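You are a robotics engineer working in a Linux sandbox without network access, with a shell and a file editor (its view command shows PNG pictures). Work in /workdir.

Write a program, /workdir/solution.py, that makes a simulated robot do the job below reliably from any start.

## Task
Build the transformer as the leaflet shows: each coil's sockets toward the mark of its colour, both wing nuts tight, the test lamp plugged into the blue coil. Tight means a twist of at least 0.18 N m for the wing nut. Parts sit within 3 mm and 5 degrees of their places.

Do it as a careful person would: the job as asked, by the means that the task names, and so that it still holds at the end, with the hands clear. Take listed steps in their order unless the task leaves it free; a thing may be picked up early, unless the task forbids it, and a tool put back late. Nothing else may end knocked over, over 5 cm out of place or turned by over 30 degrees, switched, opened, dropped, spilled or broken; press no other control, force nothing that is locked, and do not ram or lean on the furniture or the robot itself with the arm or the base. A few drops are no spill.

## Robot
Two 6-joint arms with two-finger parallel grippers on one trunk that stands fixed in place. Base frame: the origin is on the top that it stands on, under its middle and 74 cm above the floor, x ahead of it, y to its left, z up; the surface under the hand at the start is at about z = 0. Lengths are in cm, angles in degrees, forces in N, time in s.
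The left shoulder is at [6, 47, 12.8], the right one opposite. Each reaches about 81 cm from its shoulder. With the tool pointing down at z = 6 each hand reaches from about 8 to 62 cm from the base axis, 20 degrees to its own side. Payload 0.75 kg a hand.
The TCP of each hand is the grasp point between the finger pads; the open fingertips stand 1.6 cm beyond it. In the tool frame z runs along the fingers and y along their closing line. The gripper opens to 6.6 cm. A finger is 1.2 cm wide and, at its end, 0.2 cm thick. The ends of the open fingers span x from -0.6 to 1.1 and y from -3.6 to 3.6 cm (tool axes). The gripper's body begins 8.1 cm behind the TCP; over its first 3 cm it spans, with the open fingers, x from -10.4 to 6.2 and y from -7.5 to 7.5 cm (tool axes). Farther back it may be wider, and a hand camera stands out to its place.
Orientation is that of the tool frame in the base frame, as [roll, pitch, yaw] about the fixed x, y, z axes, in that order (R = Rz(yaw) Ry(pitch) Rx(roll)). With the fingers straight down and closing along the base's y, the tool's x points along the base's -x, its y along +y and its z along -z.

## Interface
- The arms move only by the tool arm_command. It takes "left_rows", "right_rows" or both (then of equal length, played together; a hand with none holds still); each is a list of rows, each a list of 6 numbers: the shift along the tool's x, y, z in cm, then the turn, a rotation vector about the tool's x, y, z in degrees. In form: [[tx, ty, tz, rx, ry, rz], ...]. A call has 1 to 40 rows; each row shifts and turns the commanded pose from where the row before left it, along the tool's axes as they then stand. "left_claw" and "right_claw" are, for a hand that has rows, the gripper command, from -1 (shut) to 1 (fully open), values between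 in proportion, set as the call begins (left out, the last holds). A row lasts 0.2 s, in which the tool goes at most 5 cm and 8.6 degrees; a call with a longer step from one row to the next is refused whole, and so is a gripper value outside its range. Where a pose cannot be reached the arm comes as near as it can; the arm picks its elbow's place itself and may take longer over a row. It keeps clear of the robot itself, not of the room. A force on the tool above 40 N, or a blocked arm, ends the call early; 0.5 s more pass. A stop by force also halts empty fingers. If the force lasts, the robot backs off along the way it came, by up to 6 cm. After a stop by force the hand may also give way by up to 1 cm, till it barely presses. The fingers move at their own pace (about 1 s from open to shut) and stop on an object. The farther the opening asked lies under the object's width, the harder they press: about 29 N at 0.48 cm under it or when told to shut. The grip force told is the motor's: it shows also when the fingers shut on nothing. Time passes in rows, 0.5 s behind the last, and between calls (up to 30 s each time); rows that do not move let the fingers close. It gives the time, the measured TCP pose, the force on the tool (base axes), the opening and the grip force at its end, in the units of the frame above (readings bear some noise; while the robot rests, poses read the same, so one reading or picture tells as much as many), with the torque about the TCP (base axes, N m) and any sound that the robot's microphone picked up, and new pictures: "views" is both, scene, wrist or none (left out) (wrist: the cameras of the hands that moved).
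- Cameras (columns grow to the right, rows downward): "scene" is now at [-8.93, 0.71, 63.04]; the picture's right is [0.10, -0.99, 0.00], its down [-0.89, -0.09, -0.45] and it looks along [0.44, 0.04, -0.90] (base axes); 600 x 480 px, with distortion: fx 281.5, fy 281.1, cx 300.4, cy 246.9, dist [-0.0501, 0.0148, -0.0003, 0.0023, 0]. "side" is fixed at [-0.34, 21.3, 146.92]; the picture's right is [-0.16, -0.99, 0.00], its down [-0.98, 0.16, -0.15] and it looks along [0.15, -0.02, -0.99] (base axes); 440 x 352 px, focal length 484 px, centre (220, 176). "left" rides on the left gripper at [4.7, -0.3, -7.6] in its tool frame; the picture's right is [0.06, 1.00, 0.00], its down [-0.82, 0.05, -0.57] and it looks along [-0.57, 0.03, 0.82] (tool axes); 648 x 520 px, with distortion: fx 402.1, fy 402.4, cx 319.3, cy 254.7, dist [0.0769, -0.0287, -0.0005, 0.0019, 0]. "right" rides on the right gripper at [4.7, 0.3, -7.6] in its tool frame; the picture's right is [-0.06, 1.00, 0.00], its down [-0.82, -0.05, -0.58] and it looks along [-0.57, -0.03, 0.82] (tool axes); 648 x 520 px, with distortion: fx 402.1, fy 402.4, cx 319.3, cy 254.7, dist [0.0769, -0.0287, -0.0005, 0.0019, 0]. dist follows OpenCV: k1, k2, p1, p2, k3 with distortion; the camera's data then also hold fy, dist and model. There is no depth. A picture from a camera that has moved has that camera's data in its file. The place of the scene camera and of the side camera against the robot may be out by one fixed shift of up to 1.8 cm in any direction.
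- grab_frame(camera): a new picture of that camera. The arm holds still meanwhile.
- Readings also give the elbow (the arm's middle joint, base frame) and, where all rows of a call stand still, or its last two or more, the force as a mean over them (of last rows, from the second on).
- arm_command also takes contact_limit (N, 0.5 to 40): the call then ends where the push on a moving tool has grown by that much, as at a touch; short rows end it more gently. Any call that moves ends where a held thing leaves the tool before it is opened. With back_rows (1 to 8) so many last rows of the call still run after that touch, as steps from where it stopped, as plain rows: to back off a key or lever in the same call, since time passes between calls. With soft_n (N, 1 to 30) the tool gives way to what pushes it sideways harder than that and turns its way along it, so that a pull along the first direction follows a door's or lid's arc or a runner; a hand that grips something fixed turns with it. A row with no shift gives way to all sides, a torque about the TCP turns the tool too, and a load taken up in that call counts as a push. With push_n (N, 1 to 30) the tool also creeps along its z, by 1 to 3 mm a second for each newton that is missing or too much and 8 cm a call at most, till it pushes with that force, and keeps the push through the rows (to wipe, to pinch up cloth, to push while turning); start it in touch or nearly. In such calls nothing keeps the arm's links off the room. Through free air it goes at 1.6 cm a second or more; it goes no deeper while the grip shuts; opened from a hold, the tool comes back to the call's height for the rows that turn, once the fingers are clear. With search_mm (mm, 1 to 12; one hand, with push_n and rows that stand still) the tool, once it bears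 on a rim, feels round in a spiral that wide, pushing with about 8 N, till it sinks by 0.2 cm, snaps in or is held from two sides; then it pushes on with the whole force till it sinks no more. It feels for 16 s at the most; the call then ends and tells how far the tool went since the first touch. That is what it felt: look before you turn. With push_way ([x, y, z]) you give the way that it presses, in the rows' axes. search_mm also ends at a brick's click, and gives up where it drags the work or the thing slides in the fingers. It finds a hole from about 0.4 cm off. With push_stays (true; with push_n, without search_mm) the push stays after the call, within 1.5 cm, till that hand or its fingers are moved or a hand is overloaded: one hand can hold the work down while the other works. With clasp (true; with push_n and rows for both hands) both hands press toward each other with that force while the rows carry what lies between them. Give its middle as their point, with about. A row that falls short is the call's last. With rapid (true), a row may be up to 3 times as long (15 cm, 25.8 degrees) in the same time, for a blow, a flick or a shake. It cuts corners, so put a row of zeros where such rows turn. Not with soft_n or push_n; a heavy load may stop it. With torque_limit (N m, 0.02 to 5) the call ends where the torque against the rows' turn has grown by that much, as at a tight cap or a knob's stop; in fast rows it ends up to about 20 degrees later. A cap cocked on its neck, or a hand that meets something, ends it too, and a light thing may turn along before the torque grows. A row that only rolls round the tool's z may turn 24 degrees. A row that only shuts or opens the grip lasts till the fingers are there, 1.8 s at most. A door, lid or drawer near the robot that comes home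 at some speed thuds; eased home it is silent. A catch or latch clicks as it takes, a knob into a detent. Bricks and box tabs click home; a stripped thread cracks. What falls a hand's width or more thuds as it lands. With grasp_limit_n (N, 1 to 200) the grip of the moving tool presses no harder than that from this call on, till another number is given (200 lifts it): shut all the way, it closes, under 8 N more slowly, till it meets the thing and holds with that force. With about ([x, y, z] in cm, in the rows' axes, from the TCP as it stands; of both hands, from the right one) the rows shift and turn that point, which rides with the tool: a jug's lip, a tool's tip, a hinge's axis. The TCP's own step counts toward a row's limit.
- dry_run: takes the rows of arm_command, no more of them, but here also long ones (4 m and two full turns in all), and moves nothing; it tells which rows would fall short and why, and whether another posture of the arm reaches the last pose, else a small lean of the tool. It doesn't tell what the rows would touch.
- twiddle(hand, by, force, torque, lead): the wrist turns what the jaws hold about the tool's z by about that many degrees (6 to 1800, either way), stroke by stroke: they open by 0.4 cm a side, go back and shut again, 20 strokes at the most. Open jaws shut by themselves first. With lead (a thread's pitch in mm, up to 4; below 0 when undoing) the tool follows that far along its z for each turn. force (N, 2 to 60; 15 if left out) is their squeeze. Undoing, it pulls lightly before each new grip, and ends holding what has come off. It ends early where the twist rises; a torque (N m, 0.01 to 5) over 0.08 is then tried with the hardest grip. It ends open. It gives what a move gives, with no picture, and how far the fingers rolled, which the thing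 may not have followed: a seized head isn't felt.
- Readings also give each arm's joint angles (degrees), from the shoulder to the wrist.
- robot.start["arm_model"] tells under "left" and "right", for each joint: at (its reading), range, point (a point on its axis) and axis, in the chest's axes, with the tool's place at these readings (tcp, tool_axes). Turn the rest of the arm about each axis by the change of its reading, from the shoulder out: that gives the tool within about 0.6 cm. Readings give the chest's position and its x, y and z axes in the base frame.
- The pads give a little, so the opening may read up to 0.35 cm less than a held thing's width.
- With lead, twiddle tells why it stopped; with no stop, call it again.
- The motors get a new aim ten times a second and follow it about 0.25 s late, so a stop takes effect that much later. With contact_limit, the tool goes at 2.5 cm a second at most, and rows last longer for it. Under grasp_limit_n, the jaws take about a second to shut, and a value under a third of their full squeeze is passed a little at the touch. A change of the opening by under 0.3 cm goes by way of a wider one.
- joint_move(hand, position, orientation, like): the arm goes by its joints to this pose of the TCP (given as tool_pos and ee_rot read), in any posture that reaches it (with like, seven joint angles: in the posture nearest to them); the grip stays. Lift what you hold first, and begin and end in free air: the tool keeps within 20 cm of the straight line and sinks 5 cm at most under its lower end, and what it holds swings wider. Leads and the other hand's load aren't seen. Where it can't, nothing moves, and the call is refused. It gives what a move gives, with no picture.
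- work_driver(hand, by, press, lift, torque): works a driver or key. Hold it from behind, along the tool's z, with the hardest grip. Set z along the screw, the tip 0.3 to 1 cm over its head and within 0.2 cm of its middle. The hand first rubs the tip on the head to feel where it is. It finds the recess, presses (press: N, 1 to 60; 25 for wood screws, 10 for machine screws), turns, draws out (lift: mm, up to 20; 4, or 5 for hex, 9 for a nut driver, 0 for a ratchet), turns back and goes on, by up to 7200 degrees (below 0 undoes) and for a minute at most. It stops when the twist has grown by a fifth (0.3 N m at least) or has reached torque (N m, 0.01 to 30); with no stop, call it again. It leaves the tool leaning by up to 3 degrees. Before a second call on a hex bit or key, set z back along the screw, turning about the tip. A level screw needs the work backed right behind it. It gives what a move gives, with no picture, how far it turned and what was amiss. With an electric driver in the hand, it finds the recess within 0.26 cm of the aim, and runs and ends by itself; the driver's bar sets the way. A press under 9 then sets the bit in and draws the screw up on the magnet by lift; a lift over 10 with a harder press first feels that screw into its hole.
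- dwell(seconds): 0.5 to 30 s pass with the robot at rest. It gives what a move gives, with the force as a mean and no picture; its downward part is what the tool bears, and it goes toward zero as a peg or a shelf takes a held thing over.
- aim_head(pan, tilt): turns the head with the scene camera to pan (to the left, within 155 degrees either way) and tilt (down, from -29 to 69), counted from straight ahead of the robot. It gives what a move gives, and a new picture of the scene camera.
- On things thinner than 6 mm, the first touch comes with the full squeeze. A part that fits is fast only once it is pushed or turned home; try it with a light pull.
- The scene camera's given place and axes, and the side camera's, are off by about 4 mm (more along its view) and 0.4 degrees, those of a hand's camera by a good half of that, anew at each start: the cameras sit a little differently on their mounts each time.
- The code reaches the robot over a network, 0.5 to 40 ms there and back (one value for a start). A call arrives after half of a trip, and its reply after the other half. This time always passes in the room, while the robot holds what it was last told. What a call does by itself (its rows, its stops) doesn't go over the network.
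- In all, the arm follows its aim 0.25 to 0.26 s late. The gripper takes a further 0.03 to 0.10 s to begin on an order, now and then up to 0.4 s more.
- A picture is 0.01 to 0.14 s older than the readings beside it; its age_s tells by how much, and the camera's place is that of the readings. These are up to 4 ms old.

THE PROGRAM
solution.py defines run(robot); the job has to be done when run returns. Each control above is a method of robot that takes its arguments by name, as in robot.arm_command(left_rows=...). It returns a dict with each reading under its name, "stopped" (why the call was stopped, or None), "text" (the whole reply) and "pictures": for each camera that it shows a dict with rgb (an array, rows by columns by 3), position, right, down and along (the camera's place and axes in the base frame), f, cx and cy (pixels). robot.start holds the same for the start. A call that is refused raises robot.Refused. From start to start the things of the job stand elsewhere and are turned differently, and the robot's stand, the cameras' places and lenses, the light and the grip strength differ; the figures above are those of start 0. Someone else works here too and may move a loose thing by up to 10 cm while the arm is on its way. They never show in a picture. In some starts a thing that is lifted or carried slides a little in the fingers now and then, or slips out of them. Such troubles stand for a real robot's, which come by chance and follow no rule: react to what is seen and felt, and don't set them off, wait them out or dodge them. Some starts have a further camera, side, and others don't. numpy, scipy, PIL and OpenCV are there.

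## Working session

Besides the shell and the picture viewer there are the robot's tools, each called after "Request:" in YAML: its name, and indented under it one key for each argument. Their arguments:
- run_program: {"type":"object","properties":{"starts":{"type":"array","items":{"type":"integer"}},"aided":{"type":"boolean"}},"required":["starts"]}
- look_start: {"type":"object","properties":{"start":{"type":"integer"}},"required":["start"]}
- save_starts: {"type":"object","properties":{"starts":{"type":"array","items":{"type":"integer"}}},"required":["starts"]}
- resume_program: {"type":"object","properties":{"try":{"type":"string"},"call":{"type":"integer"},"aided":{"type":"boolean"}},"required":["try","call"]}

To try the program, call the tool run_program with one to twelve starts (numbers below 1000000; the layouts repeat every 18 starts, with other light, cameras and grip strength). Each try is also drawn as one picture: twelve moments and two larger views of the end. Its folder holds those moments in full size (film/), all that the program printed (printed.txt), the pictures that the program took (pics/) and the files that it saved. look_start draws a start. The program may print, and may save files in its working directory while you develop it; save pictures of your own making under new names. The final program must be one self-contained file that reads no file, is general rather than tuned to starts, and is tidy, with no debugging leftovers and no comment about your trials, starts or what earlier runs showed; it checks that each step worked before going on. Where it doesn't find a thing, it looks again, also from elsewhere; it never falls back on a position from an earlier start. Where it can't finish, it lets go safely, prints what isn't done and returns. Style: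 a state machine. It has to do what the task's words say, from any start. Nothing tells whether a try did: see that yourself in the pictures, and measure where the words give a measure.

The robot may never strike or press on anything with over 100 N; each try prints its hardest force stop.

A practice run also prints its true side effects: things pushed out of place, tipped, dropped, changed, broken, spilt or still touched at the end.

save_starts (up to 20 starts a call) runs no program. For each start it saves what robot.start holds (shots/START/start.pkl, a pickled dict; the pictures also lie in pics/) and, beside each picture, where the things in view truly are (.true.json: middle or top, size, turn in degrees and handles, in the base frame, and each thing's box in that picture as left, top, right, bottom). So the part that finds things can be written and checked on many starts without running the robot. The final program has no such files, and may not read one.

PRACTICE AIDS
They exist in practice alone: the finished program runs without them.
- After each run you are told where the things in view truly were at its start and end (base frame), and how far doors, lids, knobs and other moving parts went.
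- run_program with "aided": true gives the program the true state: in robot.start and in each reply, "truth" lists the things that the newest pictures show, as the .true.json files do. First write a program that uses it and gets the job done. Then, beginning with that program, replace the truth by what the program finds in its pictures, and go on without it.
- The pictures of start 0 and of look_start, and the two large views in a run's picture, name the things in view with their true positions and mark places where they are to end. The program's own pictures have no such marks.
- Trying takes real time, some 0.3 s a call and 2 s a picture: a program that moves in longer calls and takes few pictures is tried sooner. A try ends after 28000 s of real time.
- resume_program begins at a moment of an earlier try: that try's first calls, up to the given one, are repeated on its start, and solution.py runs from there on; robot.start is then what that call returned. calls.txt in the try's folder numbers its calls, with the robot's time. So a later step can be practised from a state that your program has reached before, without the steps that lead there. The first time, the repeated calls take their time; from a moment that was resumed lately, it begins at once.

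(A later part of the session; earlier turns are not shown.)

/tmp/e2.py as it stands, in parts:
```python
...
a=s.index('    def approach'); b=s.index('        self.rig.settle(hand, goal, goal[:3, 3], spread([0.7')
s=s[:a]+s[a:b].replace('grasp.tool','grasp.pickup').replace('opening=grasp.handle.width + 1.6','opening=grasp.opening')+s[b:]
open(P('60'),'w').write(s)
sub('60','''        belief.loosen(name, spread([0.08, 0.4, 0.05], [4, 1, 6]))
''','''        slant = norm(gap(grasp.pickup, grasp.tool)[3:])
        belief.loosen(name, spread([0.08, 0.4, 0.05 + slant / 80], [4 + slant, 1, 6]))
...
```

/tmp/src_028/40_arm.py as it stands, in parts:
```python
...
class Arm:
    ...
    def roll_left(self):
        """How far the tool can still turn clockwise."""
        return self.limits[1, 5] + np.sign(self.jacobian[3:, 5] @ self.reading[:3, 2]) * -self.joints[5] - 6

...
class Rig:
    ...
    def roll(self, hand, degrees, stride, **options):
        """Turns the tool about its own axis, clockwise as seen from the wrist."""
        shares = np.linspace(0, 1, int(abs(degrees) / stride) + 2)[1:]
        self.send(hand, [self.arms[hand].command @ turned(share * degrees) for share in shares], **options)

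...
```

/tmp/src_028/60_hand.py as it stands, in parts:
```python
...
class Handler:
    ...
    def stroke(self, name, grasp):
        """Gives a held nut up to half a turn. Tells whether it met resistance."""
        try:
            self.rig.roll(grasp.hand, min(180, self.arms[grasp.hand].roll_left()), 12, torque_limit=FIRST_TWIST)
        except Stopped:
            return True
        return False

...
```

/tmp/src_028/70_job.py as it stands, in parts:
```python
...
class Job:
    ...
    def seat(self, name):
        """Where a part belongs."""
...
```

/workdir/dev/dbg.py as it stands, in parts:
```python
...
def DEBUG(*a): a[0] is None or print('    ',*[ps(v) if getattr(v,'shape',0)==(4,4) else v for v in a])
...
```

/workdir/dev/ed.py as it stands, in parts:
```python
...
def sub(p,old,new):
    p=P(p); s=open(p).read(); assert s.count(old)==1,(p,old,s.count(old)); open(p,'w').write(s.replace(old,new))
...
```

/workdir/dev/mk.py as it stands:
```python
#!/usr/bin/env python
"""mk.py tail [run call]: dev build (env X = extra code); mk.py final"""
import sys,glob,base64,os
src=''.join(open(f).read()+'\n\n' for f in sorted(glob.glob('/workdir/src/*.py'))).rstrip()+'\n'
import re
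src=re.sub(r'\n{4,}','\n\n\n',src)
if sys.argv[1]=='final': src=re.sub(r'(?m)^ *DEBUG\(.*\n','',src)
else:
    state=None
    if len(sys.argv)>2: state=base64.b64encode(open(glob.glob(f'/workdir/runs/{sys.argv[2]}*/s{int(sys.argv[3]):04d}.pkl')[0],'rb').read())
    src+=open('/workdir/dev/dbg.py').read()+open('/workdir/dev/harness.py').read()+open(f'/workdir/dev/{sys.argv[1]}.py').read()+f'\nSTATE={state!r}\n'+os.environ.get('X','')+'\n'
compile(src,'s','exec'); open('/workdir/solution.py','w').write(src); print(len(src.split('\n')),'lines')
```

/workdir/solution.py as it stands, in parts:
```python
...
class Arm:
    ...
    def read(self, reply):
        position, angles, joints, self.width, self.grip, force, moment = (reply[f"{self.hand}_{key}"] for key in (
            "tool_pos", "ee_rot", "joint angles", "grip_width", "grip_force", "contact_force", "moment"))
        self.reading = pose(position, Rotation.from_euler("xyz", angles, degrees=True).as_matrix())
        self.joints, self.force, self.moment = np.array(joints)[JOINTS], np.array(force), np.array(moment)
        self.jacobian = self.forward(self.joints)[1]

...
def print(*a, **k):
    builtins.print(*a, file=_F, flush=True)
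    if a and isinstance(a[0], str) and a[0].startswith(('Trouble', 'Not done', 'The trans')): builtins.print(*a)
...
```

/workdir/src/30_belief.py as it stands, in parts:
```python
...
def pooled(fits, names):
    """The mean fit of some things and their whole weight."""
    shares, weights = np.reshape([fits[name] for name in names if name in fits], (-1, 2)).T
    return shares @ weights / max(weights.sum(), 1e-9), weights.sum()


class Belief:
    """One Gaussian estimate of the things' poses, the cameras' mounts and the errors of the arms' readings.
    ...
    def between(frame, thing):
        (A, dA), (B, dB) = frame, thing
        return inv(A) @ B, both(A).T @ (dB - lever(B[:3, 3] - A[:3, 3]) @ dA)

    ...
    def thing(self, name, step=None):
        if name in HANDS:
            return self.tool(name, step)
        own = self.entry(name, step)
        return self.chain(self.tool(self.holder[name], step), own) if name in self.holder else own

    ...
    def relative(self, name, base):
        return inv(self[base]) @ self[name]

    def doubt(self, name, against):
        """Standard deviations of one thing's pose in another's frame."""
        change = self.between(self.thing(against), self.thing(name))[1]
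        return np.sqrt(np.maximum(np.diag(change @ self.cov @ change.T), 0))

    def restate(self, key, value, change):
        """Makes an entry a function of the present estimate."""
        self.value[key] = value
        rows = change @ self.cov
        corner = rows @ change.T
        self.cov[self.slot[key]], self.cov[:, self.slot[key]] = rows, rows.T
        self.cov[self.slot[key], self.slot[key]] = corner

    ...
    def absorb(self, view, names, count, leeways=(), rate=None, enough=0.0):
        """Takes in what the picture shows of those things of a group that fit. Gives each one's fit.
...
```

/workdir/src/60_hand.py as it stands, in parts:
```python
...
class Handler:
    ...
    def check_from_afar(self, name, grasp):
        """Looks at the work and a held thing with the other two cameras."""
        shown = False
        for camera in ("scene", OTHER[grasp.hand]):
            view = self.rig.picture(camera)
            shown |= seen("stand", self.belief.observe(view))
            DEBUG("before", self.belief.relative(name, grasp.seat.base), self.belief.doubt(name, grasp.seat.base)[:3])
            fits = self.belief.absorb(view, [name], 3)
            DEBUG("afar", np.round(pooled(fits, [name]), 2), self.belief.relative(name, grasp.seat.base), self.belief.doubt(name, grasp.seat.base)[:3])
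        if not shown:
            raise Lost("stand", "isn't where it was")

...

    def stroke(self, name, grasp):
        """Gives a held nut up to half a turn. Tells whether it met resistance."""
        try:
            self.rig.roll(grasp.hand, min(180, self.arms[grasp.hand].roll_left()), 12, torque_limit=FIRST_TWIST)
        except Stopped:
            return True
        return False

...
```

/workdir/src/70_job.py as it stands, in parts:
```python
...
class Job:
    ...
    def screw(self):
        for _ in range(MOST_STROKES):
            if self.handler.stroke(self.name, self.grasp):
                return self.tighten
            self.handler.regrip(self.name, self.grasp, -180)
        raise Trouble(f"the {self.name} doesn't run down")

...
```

```bash
cd /workdir; cat dev/tries.py dev/p.sh dev/q.sh; cat dev/dbg.py dev/harness.py dev/job.py; ls runs | tail -50
```

```text
import sys,re,glob,collections
T=collections.defaultdict(list); H=collections.defaultdict(list)
for run in sys.argv[1:]:
    for f in sorted(glob.glob(f'/workdir/runs/{run}*/dev.txt')):
        txt=open(f).read()
        for m in re.finditer(r'== STATE (\d+) place ([a-z ]+)\n(.*?)(?=== STATE)',txt,re.S):
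            n=m[3].count(' hover '); 
            if n: T[m[2].split()[-1]].append(n)
            hv=re.findall(r'hover \((\S+) (\S+) (\S+) \| (\S+) (\S+) (\S+)\)',m[3]); en=re.findall(r' end \((\S+) (\S+) (\S+) \| (\S+) (\S+) (\S+)\)',m[3])
            if n>1: print(f.split('/')[-2],m[1],m[2],' ; '.join('h %s %s %s>e %s %s %s'%(a[0],a[1],a[5],b[0],b[1],b[2]) for a,b in zip(hv,en))[:230])
for k,v in T.items(): print(k,collections.Counter(v))
#!/bin/bash
d=$(ls -d /workdir/runs/${1:-*}* | tail -1); echo $d
cut -c1-${W:-200} $d/dev.txt | sed 's/arm_com //; s/ M\[[^]]*, \([^],]*\)\]/ Mz\1/; s/ w[0-9.]* g[0-9]* $//'
#!/bin/bash
# short log without moves
d=$(ls -d /workdir/runs/${1:-*}* | tail -1); echo $d
grep -v -E "arm_com|TRUE core stand|support|^ *level|held \{|widened|look scene|STATE.*(resume|carry)" $d/dev.txt | sed -E 's/(stand|lamp holder|core|red coil|blue coil) [0-9.]+\/[0-9]+ //g' | awk '$0!=p{print} {p=$0}' | cut -c1-${W:-170}
def overlay(b,view,names=None,label=''):
    im=cv2.resize(np.ascontiguousarray(np.uint8(view.image)[:,:,::-1]),None,fx=2,fy=2,interpolation=cv2.INTER_CUBIC)
    names=list(b.known)+([view.camera] if view.camera in HANDS else []) if names is None else names
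    cam=b.camera(view)
    for n,rows in b.visible(view,names).items():
        px,nr,_=view.project(b.between(cam,b.thing(n))[0],rows)
        for p,q in zip(px,nr):
            t=q[::-1]*[1,-1]; a,c=(p+.25-t*1.2)*2*16,(p+.25+t*1.2)*2*16
            cv2.line(im,tuple(int(v) for v in a),tuple(int(v) for v in c),(0,255,255) if n in b.holder else (0,255,0),1,cv2.LINE_AA,4)
    if view.camera in HANDS: im=np.ascontiguousarray(im[::-1,::-1])
    cv2.putText(im,label,(5,30),0,.9,(255,0,255),2)
    return im
def DEBUG(*a): a[0] is None or print('    ',*[ps(v) if getattr(v,'shape',0)==(4,4) else v for v in a])
def ps(T): return '(%.2f %.2f %.2f | %.1f %.1f %.1f)'%(*T[:3,3],*Rotation.from_matrix(T[:3,:3]).as_euler('xyz',degrees=True))

# ---- dev harness
import pickle, base64, time as _time, builtins, traceback
np.set_printoptions(suppress=True, linewidth=220, precision=2)
_F = open('dev.txt', 'w')
def print(*a, **k):
    builtins.print(*a, file=_F, flush=True)
    if a and isinstance(a[0], str) and a[0].startswith(('Trouble', 'Not done', 'The trans')): builtins.print(*a)
class Spy:
    def __init__(s, robot, n=0):
        s.r, s.start, s.Refused, s.n, s.log, s.truth, s.rig = robot, robot.start, robot.Refused, n, [], robot.start.get('truth'), None
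    def __getattr__(s, k):
        def f(**a):
            try: r = getattr(s.r, k)(**a)
            finally: s.n += 1
            if r.get('truth'): s.truth = r['truth']
            s.log.append((s.n, k, a, {q: v for q, v in r.items() if q != 'pictures'}, {h: x.command for h, x in s.rig.arms.items()} if s.rig else None))
            if k not in ('grab_frame', 'aim_head', 'dry_run'):
                h = a.get('hand') or ('left' if 'left_rows' in a else 'right')
                extra = [l for l in r['text'].split('\n') if not l.startswith(('left_', 'right_', 'chest', 'head', 'time_s', 'left joints', 'right joints')) and l.strip()]
                print('  #%d %.0fs %s %s p%s F%s M%s w%.2f g%.0f %s' % (s.n, r['time_s'], k[:7], h[0], r[h + '_tool_pos'], r[h + '_contact_force'], r[h + '_moment'], r[h + '_grip_width'], r[h + '_grip_force'], extra or r['stopped'] or ''))
            return r
        return f
TRUE = {'iron core': 'core', 'iron yoke': 'yoke', 'test lamp': 'lamp', 'core stand': 'stand', 'red coil': 0, 'blue coil': 0, 'clamp bar': 0, 'wing nut': 0}
def truth(spy, *names):
    names = ['wing nut' if 'nut' in n else n for n in names]
    for t in spy.truth or []:
        if t['name'] in TRUE and (not names or (TRUE[t['name']] or t['name']) in names): print('   TRUE', t['name'], t['centre'], t['yaw'], t['tilt'], t['foot_top_z'])
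def watch(rig):
    spy = rig.robot; spy.rig = rig
    old = Belief.observe
    def observe(b, view, unsure=()):
        f = old(b, view, unsure)
        print('  #%d look %s' % (spy.n, view.camera), ' '.join('%s %.2f/%d' % (n, *v) for n, v in f.items()), *['| %s %s' % (n, ps(b.value[n])) for n in b.holder])
        if unsure and f.get(unsure[0], (0, 0))[0] < FOUND: truth(spy, *unsure)
        cv2.imwrite('o%04d%s.jpg' % (spy.n, view.camera[0]), overlay(b, view, label=str(spy.n)), [1, 80])
        return f
    Belief.observe = observe
def dump(rig, tag, **more):
    b = rig.belief
    pickle.dump(dict(n=rig.robot.n, arms={h: a.__dict__ for h, a in rig.arms.items()}, belief={k: v for k, v in b.__dict__.items() if k != 'arms'}, more=more), open('s%04d.pkl' % rig.robot.n, 'wb'))
    print('== STATE', rig.robot.n, tag)
def dumpviews(rig, views):
    pickle.dump([dict(v.__dict__, image=np.uint8(v.image), cache={}) for v in views], open('v%04d.pkl' % rig.robot.n, 'wb'))
def restore(robot):
    d = pickle.loads(base64.b64decode(STATE))
    rig = Rig.__new__(Rig); rig.robot = Spy(robot, d['n']); rig.arms = {}
    for h in HANDS:
        rig.arms[h] = Arm.__new__(Arm); rig.arms[h].__dict__.update(d['arms'][h])
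    rig.belief = Belief.__new__(Belief); rig.belief.__dict__.update(d['belief']); rig.belief.arms = rig.arms; rig.heard = ''; rig.belief.__dict__.setdefault('ghosts', [])
    return rig, d['more']
def run(robot):
    rig, more = restore(robot) if STATE else (Rig(Spy(robot)), None)
    watch(rig)
    try: main(rig, more)
    except Exception: print(traceback.format_exc()); raise
    finally:
        pickle.dump(rig.robot.log, open('log.pkl', 'wb')); print('cpu', _time.process_time())
VICTIMS = {}
SEED = 0
STOP = ()
def inject(rig, job):
    rng = np.random.default_rng([SEED, int(abs(rig.arms['left'].reading[:3, 3]).sum() * 1000)])
    victims = [n for n in ORDER if rng.random() < VICTIMS.get(n, 0)]; print('victims', victims)
    H = job.handler; travel, send, armed = H.travel, rig.send, []
    def my_travel(hand, goal, opening=None):
        if job.name in victims and rig.belief.holder.get(job.name) == hand:
            victims.remove(job.name); armed.append(1)
        return travel(hand, goal, opening)
    def my_send(hand, poses, pause=1, opening=None, **o):
        if not armed: return send(hand, poses, pause, opening, **o)
        armed.clear(); k = int(rng.uniform(0, 0.85) * len(poses)); w = rig.arms[hand].width
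        if k: send(hand, poses[:k], 0)
        print('DROP', job.name, ps(rig.belief[job.name]), k, len(poses))
        send(hand, poses[k:k + 1], 1, min(w + 1.2, 6.6)); send(hand, [], 4, 0)
        rig.arms[hand].command = rig.arms[hand].reading
        raise Stopped('injected drop')
    H.travel, rig.send = my_travel, my_send
def main(rig, more):
    global Rig
    R = Rig; Rig = lambda r: rig; job = Job(rig.robot); Rig = R
    def hook(state):
        if isinstance(state, list):
            if job.name in job.lost_at: truth(rig.robot, job.name)
            return dumpviews(rig, state) or ''
        d = {k: v for k, v in job.__dict__.items() if k not in ('rig', 'handler', 'robot', 'belief', 'planner', 'hook', 'grasp')}
        g = job.grasp and (job.grasp.hand, tuple(job.grasp.handle), job.grasp.tool, job.grasp.pickup, job.grasp.opening, tuple(job.grasp.seat))
        if state.__name__ in ('confirm', 'recover', 'place', 'put_down', 'screw', 'release', 'tighten', 'plug'): truth(rig.robot, job.name, 'stand')
        dump(rig, '%s %s' % (state.__name__, job.name), job=d, grasp=g, state=state.__name__)
        if state.__name__ in STOP: raise StopIteration
    job.hook = hook
    state = job.locate
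    if more:
        for k, v in more['job'].pop('mishaps', {}).items():
            if v and k == more['job']['name']: job.lost_at[k] = v[-1]; job.troubles[k] = 1
        rig.belief.ghosts = [g for g in rig.belief.ghosts if g[1].ndim == 2]
        job.__dict__.update(more['job']); g = more['grasp']; state = getattr(job, more['state'])
        job.grasp = g and (Grasp(g[0], Handle(*g[1]), *g[2:5], Seat(*g[5])) if len(g) > 4 else Grasp(g[0], Handle(*g[1], 0), g[2], g[2], min(g[1][2] + 1.6, 6.6), Seat(*g[3])))
    inject(rig, job)
    with contextlib.suppress(StopIteration): job.run(state)
014_start3
015_start3
016_start3
017_start3
018_start0
018_start1
018_start2
018_start4
018_start5
018_start6
018_start7
018_start8
019_start0
019_start10
019_start11
019_start19
019_start6
019_start9
020_start0
020_start1
020_start2
020_start4
020_start5
020_start6
020_start7
020_start8
021_start6
022_start0
022_start1
022_start2
022_start4
022_start5
022_start6
023_start6
024_start6
025_start4
026_start0
027_start1
028_start5
029_start12
029_start13
029_start14
029_start15
029_start16
029_start17
029_start18
029_start37
030_start12
031_start12
032_start14
```

```bash
cd /workdir; python dev/tries.py 019 020 022 029; grep -n "STATE\|hover\|^ *end\|afar" runs/029_start12*/dev.txt | sed -n 1,90p | cut -c1-220
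```

```text
019_start0 87 blue coil h -0.02 -0.04 0.3>e 0.07 0.10 4.44 ; h -0.07 0.01 0.1>e 0.02 -0.05 4.51 ; h -0.09 -0.13 -0.1>e 0.07 -0.39 4.69 ; h -0.02 0.09 0.0>e 0.00 -0.08 -0.02
019_start0 480 lamp h -0.01 0.02 0.3>e 0.23 -0.12 1.14 ; h -0.03 0.02 -0.3>e -0.01 -0.01 -0.12
019_start10 191 clamp bar h 0.02 -0.02 0.0>e -0.06 0.07 0.37 ; h 0.01 -0.00 0.0>e 0.07 0.06 0.00
019_start11 62 core h -0.01 0.02 0.0>e -0.24 -0.07 0.77 ; h 0.00 -0.02 0.2>e 0.48 0.09 1.98 ; h 0.10 -0.04 0.1>e 0.17 0.02 -0.07
019_start11 214 yoke h -0.07 -0.06 -0.0>e -0.07 -0.02 0.53 ; h 0.06 -0.00 0.1>e -0.07 -0.07 0.54 ; h 0.02 -0.14 0.1>e 0.02 -0.08 0.02
019_start6 44 red coil h -0.00 -0.01 0.2>e 0.08 -0.03 4.42 ; h -0.00 0.03 -0.0>e -0.04 0.01 0.10
019_start9 19 core h 0.05 0.03 -0.1>e -0.27 -0.09 0.77 ; h 0.01 -0.04 0.3>e 0.06 -0.01 -0.04
022_start1 130 blue coil h -0.01 0.04 0.2>e 0.05 -0.01 4.65 ; h -0.01 -0.02 -0.1>e -0.02 -0.04 0.03
022_start4 276 first nut h 0.00 -0.00 0.1>e 0.00 0.20 1.11 ; h 0.01 0.03 0.1>e -0.04 -0.01 0.54
022_start4 539 lamp h 0.01 -0.02 0.0>e 0.25 -0.30 0.69 ; h -0.02 -0.03 0.0>e 0.15 -0.58 -0.49
022_start5 19 core h 0.10 0.12 -0.3>e -0.12 -0.10 1.61 ; h 0.04 -0.00 0.5>e -0.04 0.08 0.07
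022_start6 19 core h -0.01 -0.03 0.3>e -0.33 -0.09 0.74 ; h -0.00 -0.01 -0.0>e -0.02 -0.04 0.11
029_start12 82 blue coil h -0.05 0.06 -0.2>e 0.10 -0.07 4.42 ; h -0.01 -0.01 0.1>e 0.08 -0.05 4.53 ; h 0.02 -0.14 -0.1>e 0.13 -0.43 4.76 ; h 0.01 0.17 0.1>e -0.03 0.12 4.47 ; h 0.12 -0.01 -0.0>e 0.13 -0.04 4.64 ; h -0.07 -0.02 0.2>e -0.03 0.08 4.46 ; h -0
029_start13 127 yoke h -0.07 -0.07 -0.1>e -0.05 -0.02 0.51 ; h -0.04 -0.05 0.1>e 0.03 -0.04 0.04
029_start17 95 blue coil h -0.01 0.00 -0.1>e 0.12 0.01 4.47 ; h 0.08 -0.12 -0.1>e 0.02 -0.12 -0.01
029_start18 191 yoke h 0.09 0.01 -0.2>e 0.01 0.09 0.49 ; h 0.10 -0.06 -0.4>e 0.15 0.22 0.61 ; h 0.01 0.15 -0.0>e 0.23 0.45 0.62 ; h -0.11 -0.17 0.2>e -0.01 -0.04 0.59 ; h -0.19 0.02 0.3>e -0.03 0.17 0.57 ; h 0.08 0.01 0.4>e 0.15 0.20 0.57 ; h -0.07 0.
029_start37 95 blue coil h -0.02 -0.03 -0.0>e 0.07 0.11 4.39 ; h 0.01 -0.05 0.0>e 0.04 -0.05 0.04
core Counter({1: 16, 2: 3, 3: 1})
coil Counter({1: 33, 2: 4, 4: 1, 8: 1})
yoke Counter({1: 15, 3: 1, 2: 1, 8: 1})
bar Counter({1: 17, 2: 1})
nut Counter({1: 32, 2: 1})
lamp Counter({1: 15, 2: 2})
2:== STATE 0 locate core
5:== STATE 4 survey core
22:== STATE 9 resume core
23:== STATE 9 choose core
25:== STATE 9 pick core
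38:== STATE 20 carry core
41:== STATE 20 place core
50:     hover (0.04 0.01 2.28 | -0.2 0.1 -0.3) [0.02 0.02 0.03 0.17 0.23 0.15]
61:     end (0.04 0.06 0.04 | 0.0 -0.3 -0.4)
64:== STATE 31 release core
71:== STATE 36 choose core
74:== STATE 36 confirm core
75:== STATE 36 choose core
77:== STATE 36 pick red coil
89:== STATE 46 carry red coil
92:== STATE 46 place red coil
105:     hover (-0.03 0.03 4.73 | 0.3 -0.1 -0.0) [0.06 0.06 0.06 0.24 0.23 0.22]
128:     end (-0.05 -0.02 0.08 | -0.1 0.5 0.1)
131:== STATE 67 release red coil
138:== STATE 72 choose red coil
141:== STATE 72 confirm red coil
142:== STATE 72 choose red coil
144:== STATE 72 pick blue coil
156:== STATE 82 carry blue coil
159:== STATE 82 place blue coil
165:     afar [  0.67 100.65] (-0.25 3.47 8.13 | 1.2 0.4 -179.8) [0.02 0.04 0.05]
168:     afar [  0.82 130.45] (-0.24 3.54 8.00 | 1.1 0.6 -179.9) [0.02 0.03 0.03]
182:     hover (-0.05 0.06 4.68 | 0.3 0.4 -0.2) [0.06 0.07 0.06 0.21 0.21 0.2 ]
191:     end (0.10 -0.07 4.42 | -0.3 0.1 0.1)
194:     afar [  0.67 111.5 ] (-0.09 3.77 6.44 | -0.2 0.1 179.4) [0.03 0.04 0.05]
197:     afar [  0.81 129.7 ] (-0.03 3.80 6.40 | -0.2 0.1 178.0) [0.02 0.04 0.03]
209:     hover (-0.01 -0.01 4.85 | 0.0 0.5 0.1) [0.05 0.06 0.05 0.2  0.19 0.62]
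222:     end (0.08 -0.05 4.53 | -0.2 0.8 0.2)
225:     afar [  0.7  102.65] (-0.07 3.75 6.54 | -0.2 0.8 179.5) [0.03 0.04 0.03]
228:     afar [  0.82 129.9 ] (-0.02 3.79 6.47 | -0.2 0.8 178.2) [0.02 0.04 0.02]
240:     hover (0.02 -0.14 4.74 | 0.1 0.5 -0.1) [0.06 0.07 0.06 0.24 0.23 0.71]
247:     end (0.13 -0.43 4.76 | -1.1 0.1 0.7)
250:     afar [  0.65 100.15] (-0.15 4.17 6.77 | -1.1 0.1 -178.5) [0.03 0.04 0.03]
253:     afar [  0.83 129.2 ] (-0.11 4.20 6.71 | -1.1 0.2 -179.5) [0.02 0.04 0.02]
264:     hover (0.01 0.17 4.91 | 0.3 0.2 0.1) [0.05 0.06 0.06 0.2  0.19 0.62]
275:     end (-0.03 0.12 4.47 | -0.1 -0.1 -0.1)
278:     afar [  0.68 100.15] (0.01 3.63 6.48 | -0.0 -0.1 -178.8) [0.03 0.05 0.03]
281:     afar [  0.84 129.3 ] (0.04 3.67 6.42 | -0.0 -0.1 -179.9) [0.02 0.04 0.02]
288:     hover (0.12 -0.01 4.91 | 0.1 0.2 -0.0) [0.04 0.05 0.04 0.19 0.18 0.65]
299:     end (0.13 -0.04 4.64 | -0.3 -0.1 -0.1)
302:     afar [  0.67 102.15] (-0.13 3.77 6.64 | -0.2 -0.1 180.0) [0.03 0.04 0.03]
305:     afar [  0.85 129.3 ] (-0.10 3.80 6.60 | -0.3 -0.1 179.4) [0.02 0.04 0.02]
311:     hover (-0.07 -0.02 4.83 | -0.1 0.1 0.2) [0.03 0.05 0.04 0.19 0.18 0.63]
322:     end (-0.03 0.08 4.46 | 1.5 0.0 -0.9)
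325:     afar [  0.68 114.15] (0.01 3.68 6.46 | 1.6 0.0 -179.7) [0.03 0.04 0.03]
328:     afar [  0.84 129.6 ] (0.04 3.71 6.42 | 1.6 0.1 179.7) [0.02 0.04 0.02]
340:     hover (-0.09 -0.30 4.78 | 0.1 0.8 0.0) [0.06 0.07 0.06 0.21 0.2  0.67]
347:     end (0.12 -0.53 4.70 | -0.7 0.2 0.4)
350:     afar [  0.66 111.5 ] (-0.12 4.29 6.71 | -0.6 0.3 -179.8) [0.03 0.05 0.03]
353:     afar [  0.86 129.  ] (-0.11 4.30 6.70 | -0.6 0.3 179.8) [0.02 0.04 0.02]
359:     hover (0.03 0.23 4.93 | -0.3 -0.8 -0.2) [0.04 0.06 0.04 0.19 0.18 0.66]
380:     end (0.03 -0.02 0.02 | -0.1 -0.7 3.1)
383:== STATE 204 release blue coil
390:== STATE 209 choose blue coil
393:== STATE 209 confirm blue coil
394:== STATE 209 choose blue coil
396:== STATE 209 pick yoke
409:== STATE 220 carry yoke
411:== STATE 220 place yoke
428:     hover (-0.01 -0.07 0.84 | -0.0 0.9 0.0) [0.07 0.07 0.06 0.32 0.74 0.55]
439:     end (-0.05 -0.04 0.02 | -0.1 1.1 -0.1)
442:== STATE 239 release yoke
449:== STATE 244 choose yoke
452:== STATE 244 confirm yoke
453:== STATE 244 choose yoke
455:== STATE 244 pick clamp bar
467:== STATE 254 carry clamp bar
470:== STATE 254 place clamp bar
484:     hover (0.04 0.13 2.27 | 0.3 -0.1 -0.0) [0.05 0.08 0.06 0.36 0.93 0.16]
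497:     end (-0.07 -0.01 -0.09 | 0.6 -0.8 0.0)
500:== STATE 271 release clamp bar
507:== STATE 276 choose clamp bar
510:== STATE 276 confirm clamp bar
511:== STATE 276 choose clamp bar
513:== STATE 276 pick first nut
525:== STATE 286 carry first nut
529:== STATE 286 place first nut
541:     hover (-0.02 0.02 1.45 | -0.2 0.8 -0.1) [0.05 0.05 0.07 0.62 0.62 0.5 ]
550:     end (0.07 0.02 0.51 | -0.1 -1.4 0.6)
554:== STATE 299 screw first nut
643:== STATE 372 tighten first nut
678:== STATE 401 confirm first nut
679:== STATE 401 choose first nut
681:== STATE 401 pick second nut
692:== STATE 405 recover second nut
```

```bash
cd /workdir; sed -n 144,384p runs/029_start12*/dev.txt | sed 's/arm_com //; s/ M\[[^]]*\]//; s/ w[0-9.]* g[0-9]* $//' | grep -v "before\|afar\|held" | cut -c1-200
```

```text
== STATE 72 pick blue coil
  #73 143s l p[26.22, 14.41, 10.39] F[3.8, -5.8, 0.3]
  #74 look left stand 0.72/141 lamp holder 0.53/28 red coil 0.72/134 clamp bar 0.58/45 core 0.67/21 yoke 0.46/96 lamp 0.80/48 first nut 0.79/9 second nut 0.65/50 blue coil 0.88/119
  #75 145s l p[26.22, 14.44, 7.51] F[0.7, -0.2, 2.5]
  #76 look left stand 0.68/118 red coil 0.68/104 core 0.34/9 yoke 0.59/91 lamp 0.76/27 second nut 0.66/40 blue coil 0.80/128
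  #77 147s l p[26.26, 14.4, 5.33] F[0.1, 1.1, 2.8]
  #78 look left stand 0.64/102 red coil 0.62/88 yoke 0.53/93 blue coil 0.72/107
  #79 149s l p[26.32, 14.31, 4.81] F[-0.6, -0.4, 2.5]
  #80 151s l p[26.32, 14.3, 4.71] F[-1.4, 1.9, 4.6]
  #81 152s l p[26.17, 14.38, 7.06] F[0.4, -0.9, -4.7]
  #82 look left stand 0.74/91 red coil 0.65/98 core 0.42/9 yoke 0.60/56 lamp 0.87/13 second nut 0.71/18 | blue coil (1.13 0.00 3.47 | -160.5 0.6 89.8)
== STATE 82 carry blue coil
   TRUE blue coil [24.7, 14.2, 5.5] -96.0 0 [3.4, 7.6]
   TRUE core stand [25.4, -2.0, 7.2] -90.0 0 [1.0, 13.4]
== STATE 82 place blue coil
  #83 158s l p[27.04, -5.11, 14.44] F[0.5, -0.7, 0.3]
  #84 look left stand 0.57/18 core 0.76/12 lamp 0.70/19 | blue coil (1.14 0.00 3.48 | -160.2 0.7 89.6)
  #85 look scene stand 0.61/267 lamp holder 0.73/34 red coil 0.68/164 clamp bar 0.71/104 core 0.71/30 yoke 0.71/96 lamp 0.86/62 first nut 0.63/76 second nut 0.60/76 | blue coil (1.14 0.00 3.48 | -160.
  #86 look right stand 0.75/246 lamp holder 0.76/41 red coil 0.69/16 clamp bar 0.82/104 core 0.50/36 yoke 0.86/46 lamp 0.73/68 first nut 0.73/69 second nut 0.64/70 | blue coil (1.15 0.01 3.47 | -160.2
  #87 162s l p[26.84, -5.02, 12.84] F[5.5, -11.3, -0.5]
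  #88 163s l p[26.8, -5.15, 12.95] F[6.0, -12.2, -2.1]
  #89 164s l p[26.81, -5.1, 13.07] F[-1.0, 0.7, -5.9]
  #90 165s l p[26.84, -5.1, 13.11] F[0.1, -2.0, -4.7]
  #91 166s l p[26.89, -5.21, 13.23] F[4.3, -7.2, -3.1]
  #92 look left stand 0.51/24 core 0.77/8 yoke 0.82/6 lamp 0.68/35 | blue coil (1.14 0.00 3.48 | -160.3 0.6 89.7)
  #93 168s l p[26.81, -5.24, 13.33] F[0.5, -1.3, -5.0]
  #94 170s l p[26.77, -5.23, 13.06] F[-1.5, 1.8, -1.3]
  #95 170s l p[26.81, -5.23, 13.07] F[1.2, -3.5, -5.4]
  #96 171s l p[26.79, -5.2, 13.12] F[1.6, -1.9, -5.5]
  #97 172s l p[26.82, -5.34, 13.46] F[0.3, 0.2, -5.5]
  #98 173s l p[26.75, -5.22, 13.05] F[-3.7, 8.2, -2.0]
     hover (-0.05 0.06 4.68 | 0.3 0.4 -0.2) [0.06 0.07 0.06 0.21 0.21 0.2 ]
  #99 174s l p[26.87, -5.31, 12.78] F[2.2, -2.3, 3.8]
     level (0.07 -0.05 4.41 | -0.0 0.2 0.2)
  #100 175s l p[26.91, -5.33, 12.77] F[1.9, -0.9, 8.1]
     level (0.11 -0.08 4.41 | -0.1 0.2 0.2)
  #101 176s l p[26.92, -5.31, 12.75] F[1.3, -0.9, 11.0]
     level (0.13 -0.09 4.39 | -0.6 0.1 0.3)
  #102 look left stand 0.50/23 clamp bar 0.68/16 core 0.68/6 yoke 0.91/8 lamp 0.66/36 | blue coil (1.15 0.00 3.47 | -160.0 0.7 89.7)
     end (0.10 -0.07 4.42 | -0.3 0.1 0.1)
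  #103 look scene stand 0.63/254 lamp holder 0.75/34 red coil 0.67/152 clamp bar 0.74/104 core 0.73/23 yoke 0.69/96 lamp 0.85/62 first nut 0.64/76 second nut 0.65/76 | blue coil (1.15 0.00 3.47 | -160
  #104 look right stand 0.73/236 lamp holder 0.76/41 clamp bar 0.80/104 core 0.77/18 yoke 0.85/46 lamp 0.73/68 first nut 0.73/69 second nut 0.64/70 | blue coil (1.15 0.00 3.47 | -160.0 0.7 89.7)
  #105 181s l p[26.97, -5.11, 13.7] F[0.6, -1.6, -6.7]
  #106 182s l p[26.9, -5.36, 13.32] F[0.5, -0.5, 1.7]
  #107 183s l p[26.91, -5.3, 13.28] F[-1.9, 3.2, -0.9]
  #108 184s l p[26.92, -5.3, 13.27] F[-2.0, 4.3, -1.9]
  #109 185s l p[26.98, -5.15, 13.22] F[-4.4, 8.9, -2.8]
  #110 look left stand 0.59/19 core 0.55/8 yoke 0.94/7 lamp 0.66/30 | blue coil (1.16 -0.00 3.47 | -159.9 0.6 89.7)
  #111 187s l p[27.03, -5.24, 13.16] F[-1.3, 2.9, -0.7]
  #112 188s l p[26.87, -5.31, 13.14] F[-0.3, -0.9, 0.4]
  #113 189s l p[26.87, -5.17, 13.08] F[-2.0, 4.5, -2.4]
  #114 190s l p[26.87, -5.27, 13.11] F[-1.5, 3.1, -1.4]
     hover (-0.01 -0.01 4.85 | 0.0 0.5 0.1) [0.05 0.06 0.05 0.2  0.19 0.62]
  #115 191s l p[26.93, -5.42, 13.0] F[0.4, -1.5, 0.5]
     level (0.05 -0.19 4.74 | -0.4 0.3 -0.1)
  #116 192s l p[26.92, -5.41, 12.96] F[1.2, -2.1, 0.2]
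     level (0.04 -0.18 4.70 | -0.4 0.3 -0.1)
  #117 193s l p[26.96, -5.31, 12.8] F[3.1, -3.1, 9.7]
     level (0.08 -0.09 4.54 | -0.6 0.4 -0.1)
  #118 194s l p[26.97, -5.3, 12.8] F[-1.4, 3.1, 3.2]
     level (0.08 -0.08 4.53 | -0.6 0.6 -0.1)
  #119 195s l p[26.96, -5.3, 12.77] F[-5.1, 9.5, 3.1]
     level (0.05 -0.07 4.50 | -0.4 0.8 -0.2)
  #120 look left stand 0.56/21 clamp bar 0.74/13 core 0.69/7 yoke 0.93/8 lamp 0.72/33 | blue coil (1.16 0.00 3.47 | -159.7 0.6 89.6)
     end (0.08 -0.05 4.53 | -0.2 0.8 0.2)
  #121 look scene stand 0.60/254 lamp holder 0.74/34 red coil 0.71/153 clamp bar 0.72/104 core 0.69/26 yoke 0.73/96 lamp 0.86/62 first nut 0.61/75 second nut 0.60/76 | blue coil (1.16 0.00 3.47 | -159
  #122 look right stand 0.72/239 lamp holder 0.80/41 clamp bar 0.79/104 core 0.77/18 yoke 0.85/46 lamp 0.72/68 first nut 0.73/69 second nut 0.65/70 | blue coil (1.16 0.00 3.47 | -159.7 0.6 89.7)
  #123 201s l p[26.98, -5.46, 13.68] F[1.0, -2.1, -5.1]
  #124 202s l p[26.9, -5.42, 13.37] F[3.4, -6.1, -3.9]
     widened left ['stand'] [0.55 0.59 0.53]
  #125 look left stand 0.63/25 core 0.80/10 yoke 0.96/6 lamp 0.80/17 | blue coil (1.16 -0.00 3.47 | -159.7 0.5 89.7)
  #126 204s l p[26.88, -5.49, 12.97] F[-3.0, 7.4, -1.5]
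  #127 205s l p[26.89, -5.49, 12.97] F[-2.1, 4.1, -1.5]
  #128 206s l p[26.86, -5.45, 12.96] F[-3.5, 7.3, -3.6]
  #129 207s l p[26.87, -5.46, 12.99] F[-4.2, 7.1, -2.9]
  #130 208s l p[26.97, -5.66, 13.04] F[1.6, -3.0, -0.1]
  #131 209s l p[26.94, -5.55, 12.96] F[-2.0, 4.5, -2.1]
     hover (0.02 -0.14 4.74 | 0.1 0.5 -0.1) [0.06 0.07 0.06 0.24 0.23 0.71]
  #132 210s l p[27.0, -5.6, 12.98] F[-0.1, 1.7, 3.6]
     level (0.09 -0.09 4.76 | -0.1 0.4 0.3)
  #133 211s l p[27.06, -5.71, 12.99] F[2.0, -2.7, 10.4]
     level (0.15 -0.27 4.78 | -1.1 0.1 0.4)
  #134 look left stand 0.61/27 core 0.74/9 yoke 0.94/6 lamp 0.88/14 | blue coil (1.17 0.00 3.47 | -159.7 0.5 89.7)
     end (0.13 -0.43 4.76 | -1.1 0.1 0.7)
  #135 look scene stand 0.61/242 lamp holder 0.76/34 red coil 0.69/154 clamp bar 0.75/104 core 0.64/30 yoke 0.72/96 lamp 0.85/62 first nut 0.63/75 second nut 0.58/76 | blue coil (1.17 0.00 3.47 | -159
  #136 look right stand 0.72/239 lamp holder 0.78/41 clamp bar 0.79/104 core 0.66/18 yoke 0.85/46 lamp 0.73/68 first nut 0.72/69 second nut 0.65/70 | blue coil (1.16 -0.00 3.47 | -159.7 0.5 89.6)
  #137 216s l p[26.92, -5.16, 13.78] F[2.5, -5.0, -4.6]
  #138 217s l p[26.91, -5.17, 13.25] F[-2.4, 3.0, -0.9]
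  #139 look left stand 0.55/22 core 0.69/8 yoke 0.94/8 lamp 0.74/24 | blue coil (1.16 -0.00 3.47 | -159.7 0.5 89.7)
  #140 220s l p[26.89, -5.16, 13.11] F[2.4, -3.3, -0.6]
  #141 221s l p[26.9, -5.13, 13.19] F[-3.3, 8.6, -3.8]
  #142 222s l p[26.88, -5.28, 13.22] F[0.1, -0.4, -0.5]
  #143 223s l p[26.88, -5.28, 13.21] F[-0.3, -0.3, 0.2]
  #144 224s l p[27.01, -5.15, 13.16] F[-1.2, 1.8, -2.2]
  #145 225s l p[26.9, -5.16, 13.16] F[-1.9, 3.8, -2.3]
     hover (0.01 0.17 4.91 | 0.3 0.2 0.1) [0.05 0.06 0.06 0.2  0.19 0.62]
  #146 226s l p[26.9, -5.28, 12.84] F[1.5, -3.8, 0.0]
     level (-0.00 -0.11 4.59 | -0.3 0.2 0.0)
  #147 227s l p[26.88, -5.26, 12.71] F[1.2, -1.1, 5.7]
     level (-0.01 -0.08 4.46 | -0.2 0.1 -0.0)
  #148 228s l p[26.88, -5.26, 12.7] F[-0.4, 1.9, 8.2]
     level (-0.01 -0.08 4.44 | -0.3 0.1 -0.1)
  #149 229s l p[26.87, -5.27, 12.69] F[-2.2, 5.5, 10.6]
     level (-0.02 -0.09 4.44 | -0.3 -0.0 -0.1)
  #150 look left stand 0.53/24 clamp bar 0.70/15 core 0.63/6 yoke 0.92/8 lamp 0.72/36 | blue coil (1.17 0.00 3.46 | -159.5 0.6 89.7)
     end (-0.03 0.12 4.47 | -0.1 -0.1 -0.1)
  #151 look scene stand 0.58/251 lamp holder 0.79/34 red coil 0.71/148 clamp bar 0.75/104 core 0.64/23 yoke 0.73/96 lamp 0.84/62 first nut 0.61/75 second nut 0.62/76 | blue coil (1.17 0.00 3.46 | -159
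  #152 look right stand 0.72/238 lamp holder 0.77/41 clamp bar 0.81/104 core 0.68/18 yoke 0.86/46 lamp 0.72/68 first nut 0.71/69 second nut 0.64/70 | blue coil (1.17 0.00 3.46 | -159.5 0.6 89.7)
  #153 233s l p[27.06, -5.18, 13.03] F[-4.7, 8.0, -3.1]
  #154 234s l p[27.06, -5.34, 13.41] F[-2.5, 6.2, -3.1]
  #155 look left stand 0.55/27 core 0.84/10 lamp 0.86/15 | blue coil (1.17 -0.00 3.46 | -159.5 0.5 89.7)
  #156 237s l p[27.11, -5.41, 13.21] F[-1.7, 2.7, 0.2]
  #157 238s l p[27.05, -5.35, 13.18] F[-1.3, 2.2, -1.6]
     hover (0.12 -0.01 4.91 | 0.1 0.2 -0.0) [0.04 0.05 0.04 0.19 0.18 0.65]
  #158 239s l p[27.07, -5.35, 13.03] F[0.1, -1.6, 0.8]
     level (0.03 -0.02 4.76 | -0.0 0.1 0.1)
  #159 240s l p[27.04, -5.41, 12.89] F[-0.1, 0.2, 4.9]
     level (-0.01 -0.07 4.62 | -0.0 0.1 -0.0)
  #160 240s l p[27.03, -5.41, 12.88] F[1.4, -2.5, 9.2]
     level (-0.01 -0.08 4.61 | -0.1 0.0 -0.1)
  #161 242s l p[27.02, -5.4, 12.87] F[1.4, -0.3, 11.6]
     level (-0.02 -0.10 4.60 | -0.6 -0.1 -0.2)
  #162 look left stand 0.54/25 core 0.81/8 yoke 0.92/7 lamp 0.78/22 | blue coil (1.19 0.00 3.46 | -159.1 0.5 89.7)
     end (0.13 -0.04 4.64 | -0.3 -0.1 -0.1)
  #163 look scene stand 0.59/254 lamp holder 0.78/34 red coil 0.70/150 clamp bar 0.76/104 core 0.63/26 yoke 0.72/96 lamp 0.83/62 first nut 0.61/75 second nut 0.62/76 | blue coil (1.19 0.00 3.46 | -159
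  #164 look right stand 0.72/240 lamp holder 0.78/41 clamp bar 0.81/104 core 0.76/18 yoke 0.85/46 lamp 0.72/68 first nut 0.71/69 second nut 0.67/70 | blue coil (1.19 -0.00 3.46 | -159.1 0.5 89.7)
  #165 246s l p[26.8, -5.2, 13.32] F[0.7, -1.7, -5.9]
  #166 247s l p[26.78, -5.35, 13.35] F[-0.5, -0.6, 1.0]
  #167 look left stand 0.62/29 core 0.75/10 lamp 0.89/14 | blue coil (1.19 -0.00 3.46 | -159.1 0.5 89.8)
  #168 249s l p[26.87, -5.38, 13.06] F[-1.3, 2.5, -0.5]
     hover (-0.07 -0.02 4.83 | -0.1 0.1 0.2) [0.03 0.05 0.04 0.19 0.18 0.63]
  #169 250s l p[26.91, -5.45, 12.92] F[-1.3, 1.4, 6.1]
     level (0.09 -0.10 4.69 | -0.2 -0.0 0.2)
  #170 251s l p[26.91, -5.31, 12.72] F[-3.8, 9.1, 1.5]
     level (0.09 0.06 4.48 | 0.2 0.1 -0.2)
  #171 252s l p[26.91, -5.32, 12.71] F[-4.8, 11.8, 5.0]
     level (0.09 0.06 4.47 | 0.2 0.1 -0.2)
  #172 253s l p[26.92, -5.4, 12.67] F[-0.8, 3.1, 12.0]
     level (0.10 -0.08 4.43 | -0.7 -0.0 -0.4)
  #173 look left stand 0.56/26 core 0.76/6 yoke 0.94/7 lamp 0.80/26 | blue coil (1.28 -0.00 3.41 | -157.0 0.4 89.8)
     end (-0.03 0.08 4.46 | 1.5 0.0 -0.9)
  #174 look scene stand 0.58/251 lamp holder 0.75/34 red coil 0.70/147 clamp bar 0.76/104 core 0.67/24 yoke 0.72/96 lamp 0.85/62 first nut 0.62/75 second nut 0.61/76 | blue coil (1.28 -0.00 3.41 | -15
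  #175 look right stand 0.74/234 lamp holder 0.79/41 clamp bar 0.79/104 core 0.66/16 yoke 0.83/46 lamp 0.70/68 first nut 0.73/69 second nut 0.68/70 | blue coil (1.27 -0.01 3.41 | -156.9 0.3 89.9)
  #176 259s l p[27.08, -5.65, 13.66] F[5.7, -12.3, -1.2]
  #177 260s l p[27.1, -5.59, 13.37] F[4.9, -10.2, -0.2]
  #178 260s l p[27.0, -5.48, 13.01] F[-1.6, 2.4, -0.8]
  #179 look left stand 0.60/27 lamp 0.87/10 | blue coil (1.29 -0.01 3.40 | -156.6 0.3 89.9)
  #180 263s l p[26.94, -5.64, 12.99] F[-0.7, -1.6, -0.1]
  #181 264s l p[26.94, -5.43, 13.13] F[2.7, -4.2, -3.8]
  #182 265s l p[27.02, -5.51, 12.88] F[-5.4, 10.5, -2.2]
  #183 266s l p[27.07, -5.54, 13.12] F[1.4, -2.8, -5.9]
  #184 267s l p[27.08, -5.55, 13.17] F[1.5, -3.0, -4.2]
  #185 268s l p[26.95, -5.61, 13.03] F[-2.7, 4.5, -1.8]
     hover (-0.09 -0.30 4.78 | 0.1 0.8 0.0) [0.06 0.07 0.06 0.21 0.2  0.67]
  #186 269s l p[27.11, -5.76, 12.97] F[1.5, -4.6, 4.9]
     level (0.08 -0.25 4.73 | -0.4 0.5 0.1)
  #187 270s l p[27.14, -5.82, 12.94] F[2.4, -4.9, 8.8]
     level (0.12 -0.34 4.70 | -0.8 0.2 0.2)
  #188 look left stand 0.73/21 core 0.59/8 lamp 0.94/6 | blue coil (1.30 -0.01 3.39 | -156.4 0.3 89.8)
     end (0.12 -0.53 4.70 | -0.7 0.2 0.4)
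  #189 look scene stand 0.58/239 lamp holder 0.75/34 red coil 0.69/148 clamp bar 0.77/104 core 0.70/27 yoke 0.74/96 lamp 0.85/62 first nut 0.60/75 second nut 0.61/76 | blue coil (1.30 -0.01 3.39 | -15
  #190 look right stand 0.73/236 lamp holder 0.78/41 clamp bar 0.79/104 core 0.69/16 yoke 0.81/46 lamp 0.69/68 first nut 0.71/69 second nut 0.66/70 | blue coil (1.30 -0.01 3.39 | -156.4 0.3 89.8)
  #191 274s l p[27.01, -5.22, 13.82] F[5.5, -11.4, -2.5]
  #192 275s l p[26.9, -5.08, 13.27] F[4.9, -8.7, -1.1]
  #193 look left stand 0.64/28 lamp 0.89/7 | blue coil (1.31 -0.01 3.39 | -156.4 0.3 89.8)
  #194 278s l p[26.92, -5.04, 13.17] F[-0.7, 1.0, 0.0]
     hover (0.03 0.23 4.93 | -0.3 -0.8 -0.2) [0.04 0.06 0.04 0.19 0.18 0.66]
  #195 279s l p[26.86, -5.14, 12.65] F[0.0, -0.4, 2.2]
     level (-0.06 -0.09 4.40 | -0.0 -0.5 0.1)
  #196 280s l p[26.87, -5.22, 11.99] F[-0.4, 1.5, 0.6]
     level (-0.05 -0.14 3.74 | 0.5 -0.6 0.0)
  #197 281s l p[26.85, -5.24, 11.44] F[-0.9, 2.1, 2.8]
     level (-0.08 0.07 3.19 | 0.3 -0.7 -0.1)
  #198 282s l p[26.85, -5.25, 10.35] F[-2.9, 6.6, -2.3]
     level (-0.10 0.11 2.09 | 1.1 -0.4 -0.2)
  #199 283s l p[26.88, -5.27, 9.83] F[-0.4, 3.3, 3.5]
     level (-0.07 0.07 1.57 | 0.9 -0.5 -0.4)
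  #200 284s l p[26.9, -5.25, 9.22] F[0.9, 0.8, 2.3]
     level (-0.05 0.06 0.97 | 0.3 -0.6 -0.1)
  #201 285s l p[26.91, -5.25, 8.39] F[-5.0, 12.2, 0.2]
     level (-0.06 0.11 0.13 | 1.2 -0.3 -0.3)
  #202 286s l p[26.92, -5.26, 8.36] F[0.9, -0.4, 2.8]
     level (-0.06 0.05 0.10 | 0.4 -0.4 -0.2)
  #203 287s l p[26.94, -5.27, 8.35] F[-7.4, 18.3, 12.0]
     level (-0.05 0.05 0.09 | 0.5 -0.2 -0.1)
  #204 look left stand 0.64/43 lamp holder 0.68/26 red coil 0.94/14 clamp bar 0.56/39 core 0.73/20 yoke 0.66/50 lamp 0.81/52 | blue coil (1.31 -0.00 3.37 | -156.7 0.8 89.6)
     end (0.03 -0.02 0.02 | -0.1 -0.7 3.1)
   TRUE blue coil [25.3, -6.0, 6.9] -87.0 0 [4.8, 9.0]
   TRUE core stand [25.4, -2.1, 7.2] -90.0 0 [1.0, 13.4]
== STATE 204 release blue coil
  #205 289s l p[26.94, -5.28, 8.35] F[-4.0, 6.7, 2.6]
```

```bash
cd /workdir; python dev/mk.py final; awk 'length>120{print FILENAME": "FNR": "length}' solution.py; python -m pyflakes solution.py 2>&1 | head; python -m pycodestyle --max-line-length=120 solution.py 2>&1 | head
cat > dev/unused.py <<'E'
import ast,re,collections
src=open('/workdir/solution.py').read(); t=ast.parse(src)
cnt=collections.Counter(re.findall(r'[A-Za-z_]\w*',re.sub(r'""".*?"""|#[^\n]*','',src,flags=re.S)))
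print('once:',[k for n in ast.walk(t) for k in ([n.name] if isinstance(n,(ast.FunctionDef,ast.ClassDef)) else [n.id] if isinstance(n,ast.Name) and isinstance(n.ctx,ast.Store) else [n.attr] if isinstance(n,ast.Attribute) and isinstance(n.ctx,ast.Store) else []) if cnt[k]<2])
for f in ast.walk(t):
    if isinstance(f,ast.FunctionDef):
        st={n.id for n in ast.walk(f) if isinstance(n,ast.Name) and isinstance(n.ctx,ast.Store)}|{a.arg for a in f.args.args}
        ld={n.id for n in ast.walk(f) if isinstance(n,ast.Name) and isinstance(n.ctx,ast.Load)}
        if st-ld-{'_','self'}: print(f.name,st-ld-{'_','self'})
E
python dev/unused.py
```

```text
1952 lines
python3.13: No module named pyflakes
python3.13: No module named pycodestyle
once: ['__getitem__', 'doubt']
check_from_afar {'fits'}
stroke {'name'}
```

```bash
cd /workdir; cat dev/ed.py; cat > /tmp/e.py <<'E'
from ed import *
between('30','    def doubt(self','    def restate(self','')
sub('60','''            DEBUG("before", self.belief.relative(name, grasp.seat.base), self.belief.doubt(name, grasp.seat.base)[:3])
            fits = self.belief.absorb(view, [name], 3)
            DEBUG("afar", np.round(pooled(fits, [name]), 2), self.belief''','''            self.belief.absorb(view, [name], 3)
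            DEBUG("afar", self.belief''')
sub('60','def stroke(self, name, grasp):','def stroke(self, hand):')
sub('60','self.rig.roll(grasp.hand, min(180, self.arms[grasp.hand].roll_left()), 12,','self.rig.roll(hand, min(180, self.arms[hand].roll_left()), 12,')
sub('70','self.handler.stroke(self.name, self.grasp)','self.handler.stroke(self.grasp.hand)')
E
PYTHONPATH=dev python /tmp/e.py; grep -n "def relative" -A8 src/30_belief.py
cat >> dev/dbg.py <<'E'
def _doubt(self, name, against):
    change = self.between(self.thing(against), self.thing(name))[1]
    return np.sqrt(np.maximum(np.diag(change @ self.cov @ change.T), 0))
Belief.doubt = _doubt
E
python dev/mk.py final && python dev/unused.py; grep -n "stroke" dev/*.py | head; python dev/mk.py job
```

```text
import glob
def P(p): return glob.glob(f'/workdir/src/{p}*.py')[0]
def sub(p,old,new):
    p=P(p); s=open(p).read(); assert s.count(old)==1,(p,old,s.count(old)); open(p,'w').write(s.replace(old,new))
def between(p,a,b,new):
    p=P(p); s=open(p).read(); i=s.index(a); j=s.index(b,i) if b else len(s); open(p,'w').write(s[:i]+new+s[j:])
90:    def relative(self, name, base):
91-        return inv(self[base]) @ self[name]
92-
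93-    def restate(self, key, value, change):
94-        """Makes an entry a function of the present estimate."""
95-        self.value[key] = value
96-        rows = change @ self.cov
97-        corner = rows @ change.T
98-        self.cov[self.slot[key]], self.cov[:, self.slot[key]] = rows, rows.T
1947 lines
once: ['__getitem__']
2082 lines
```

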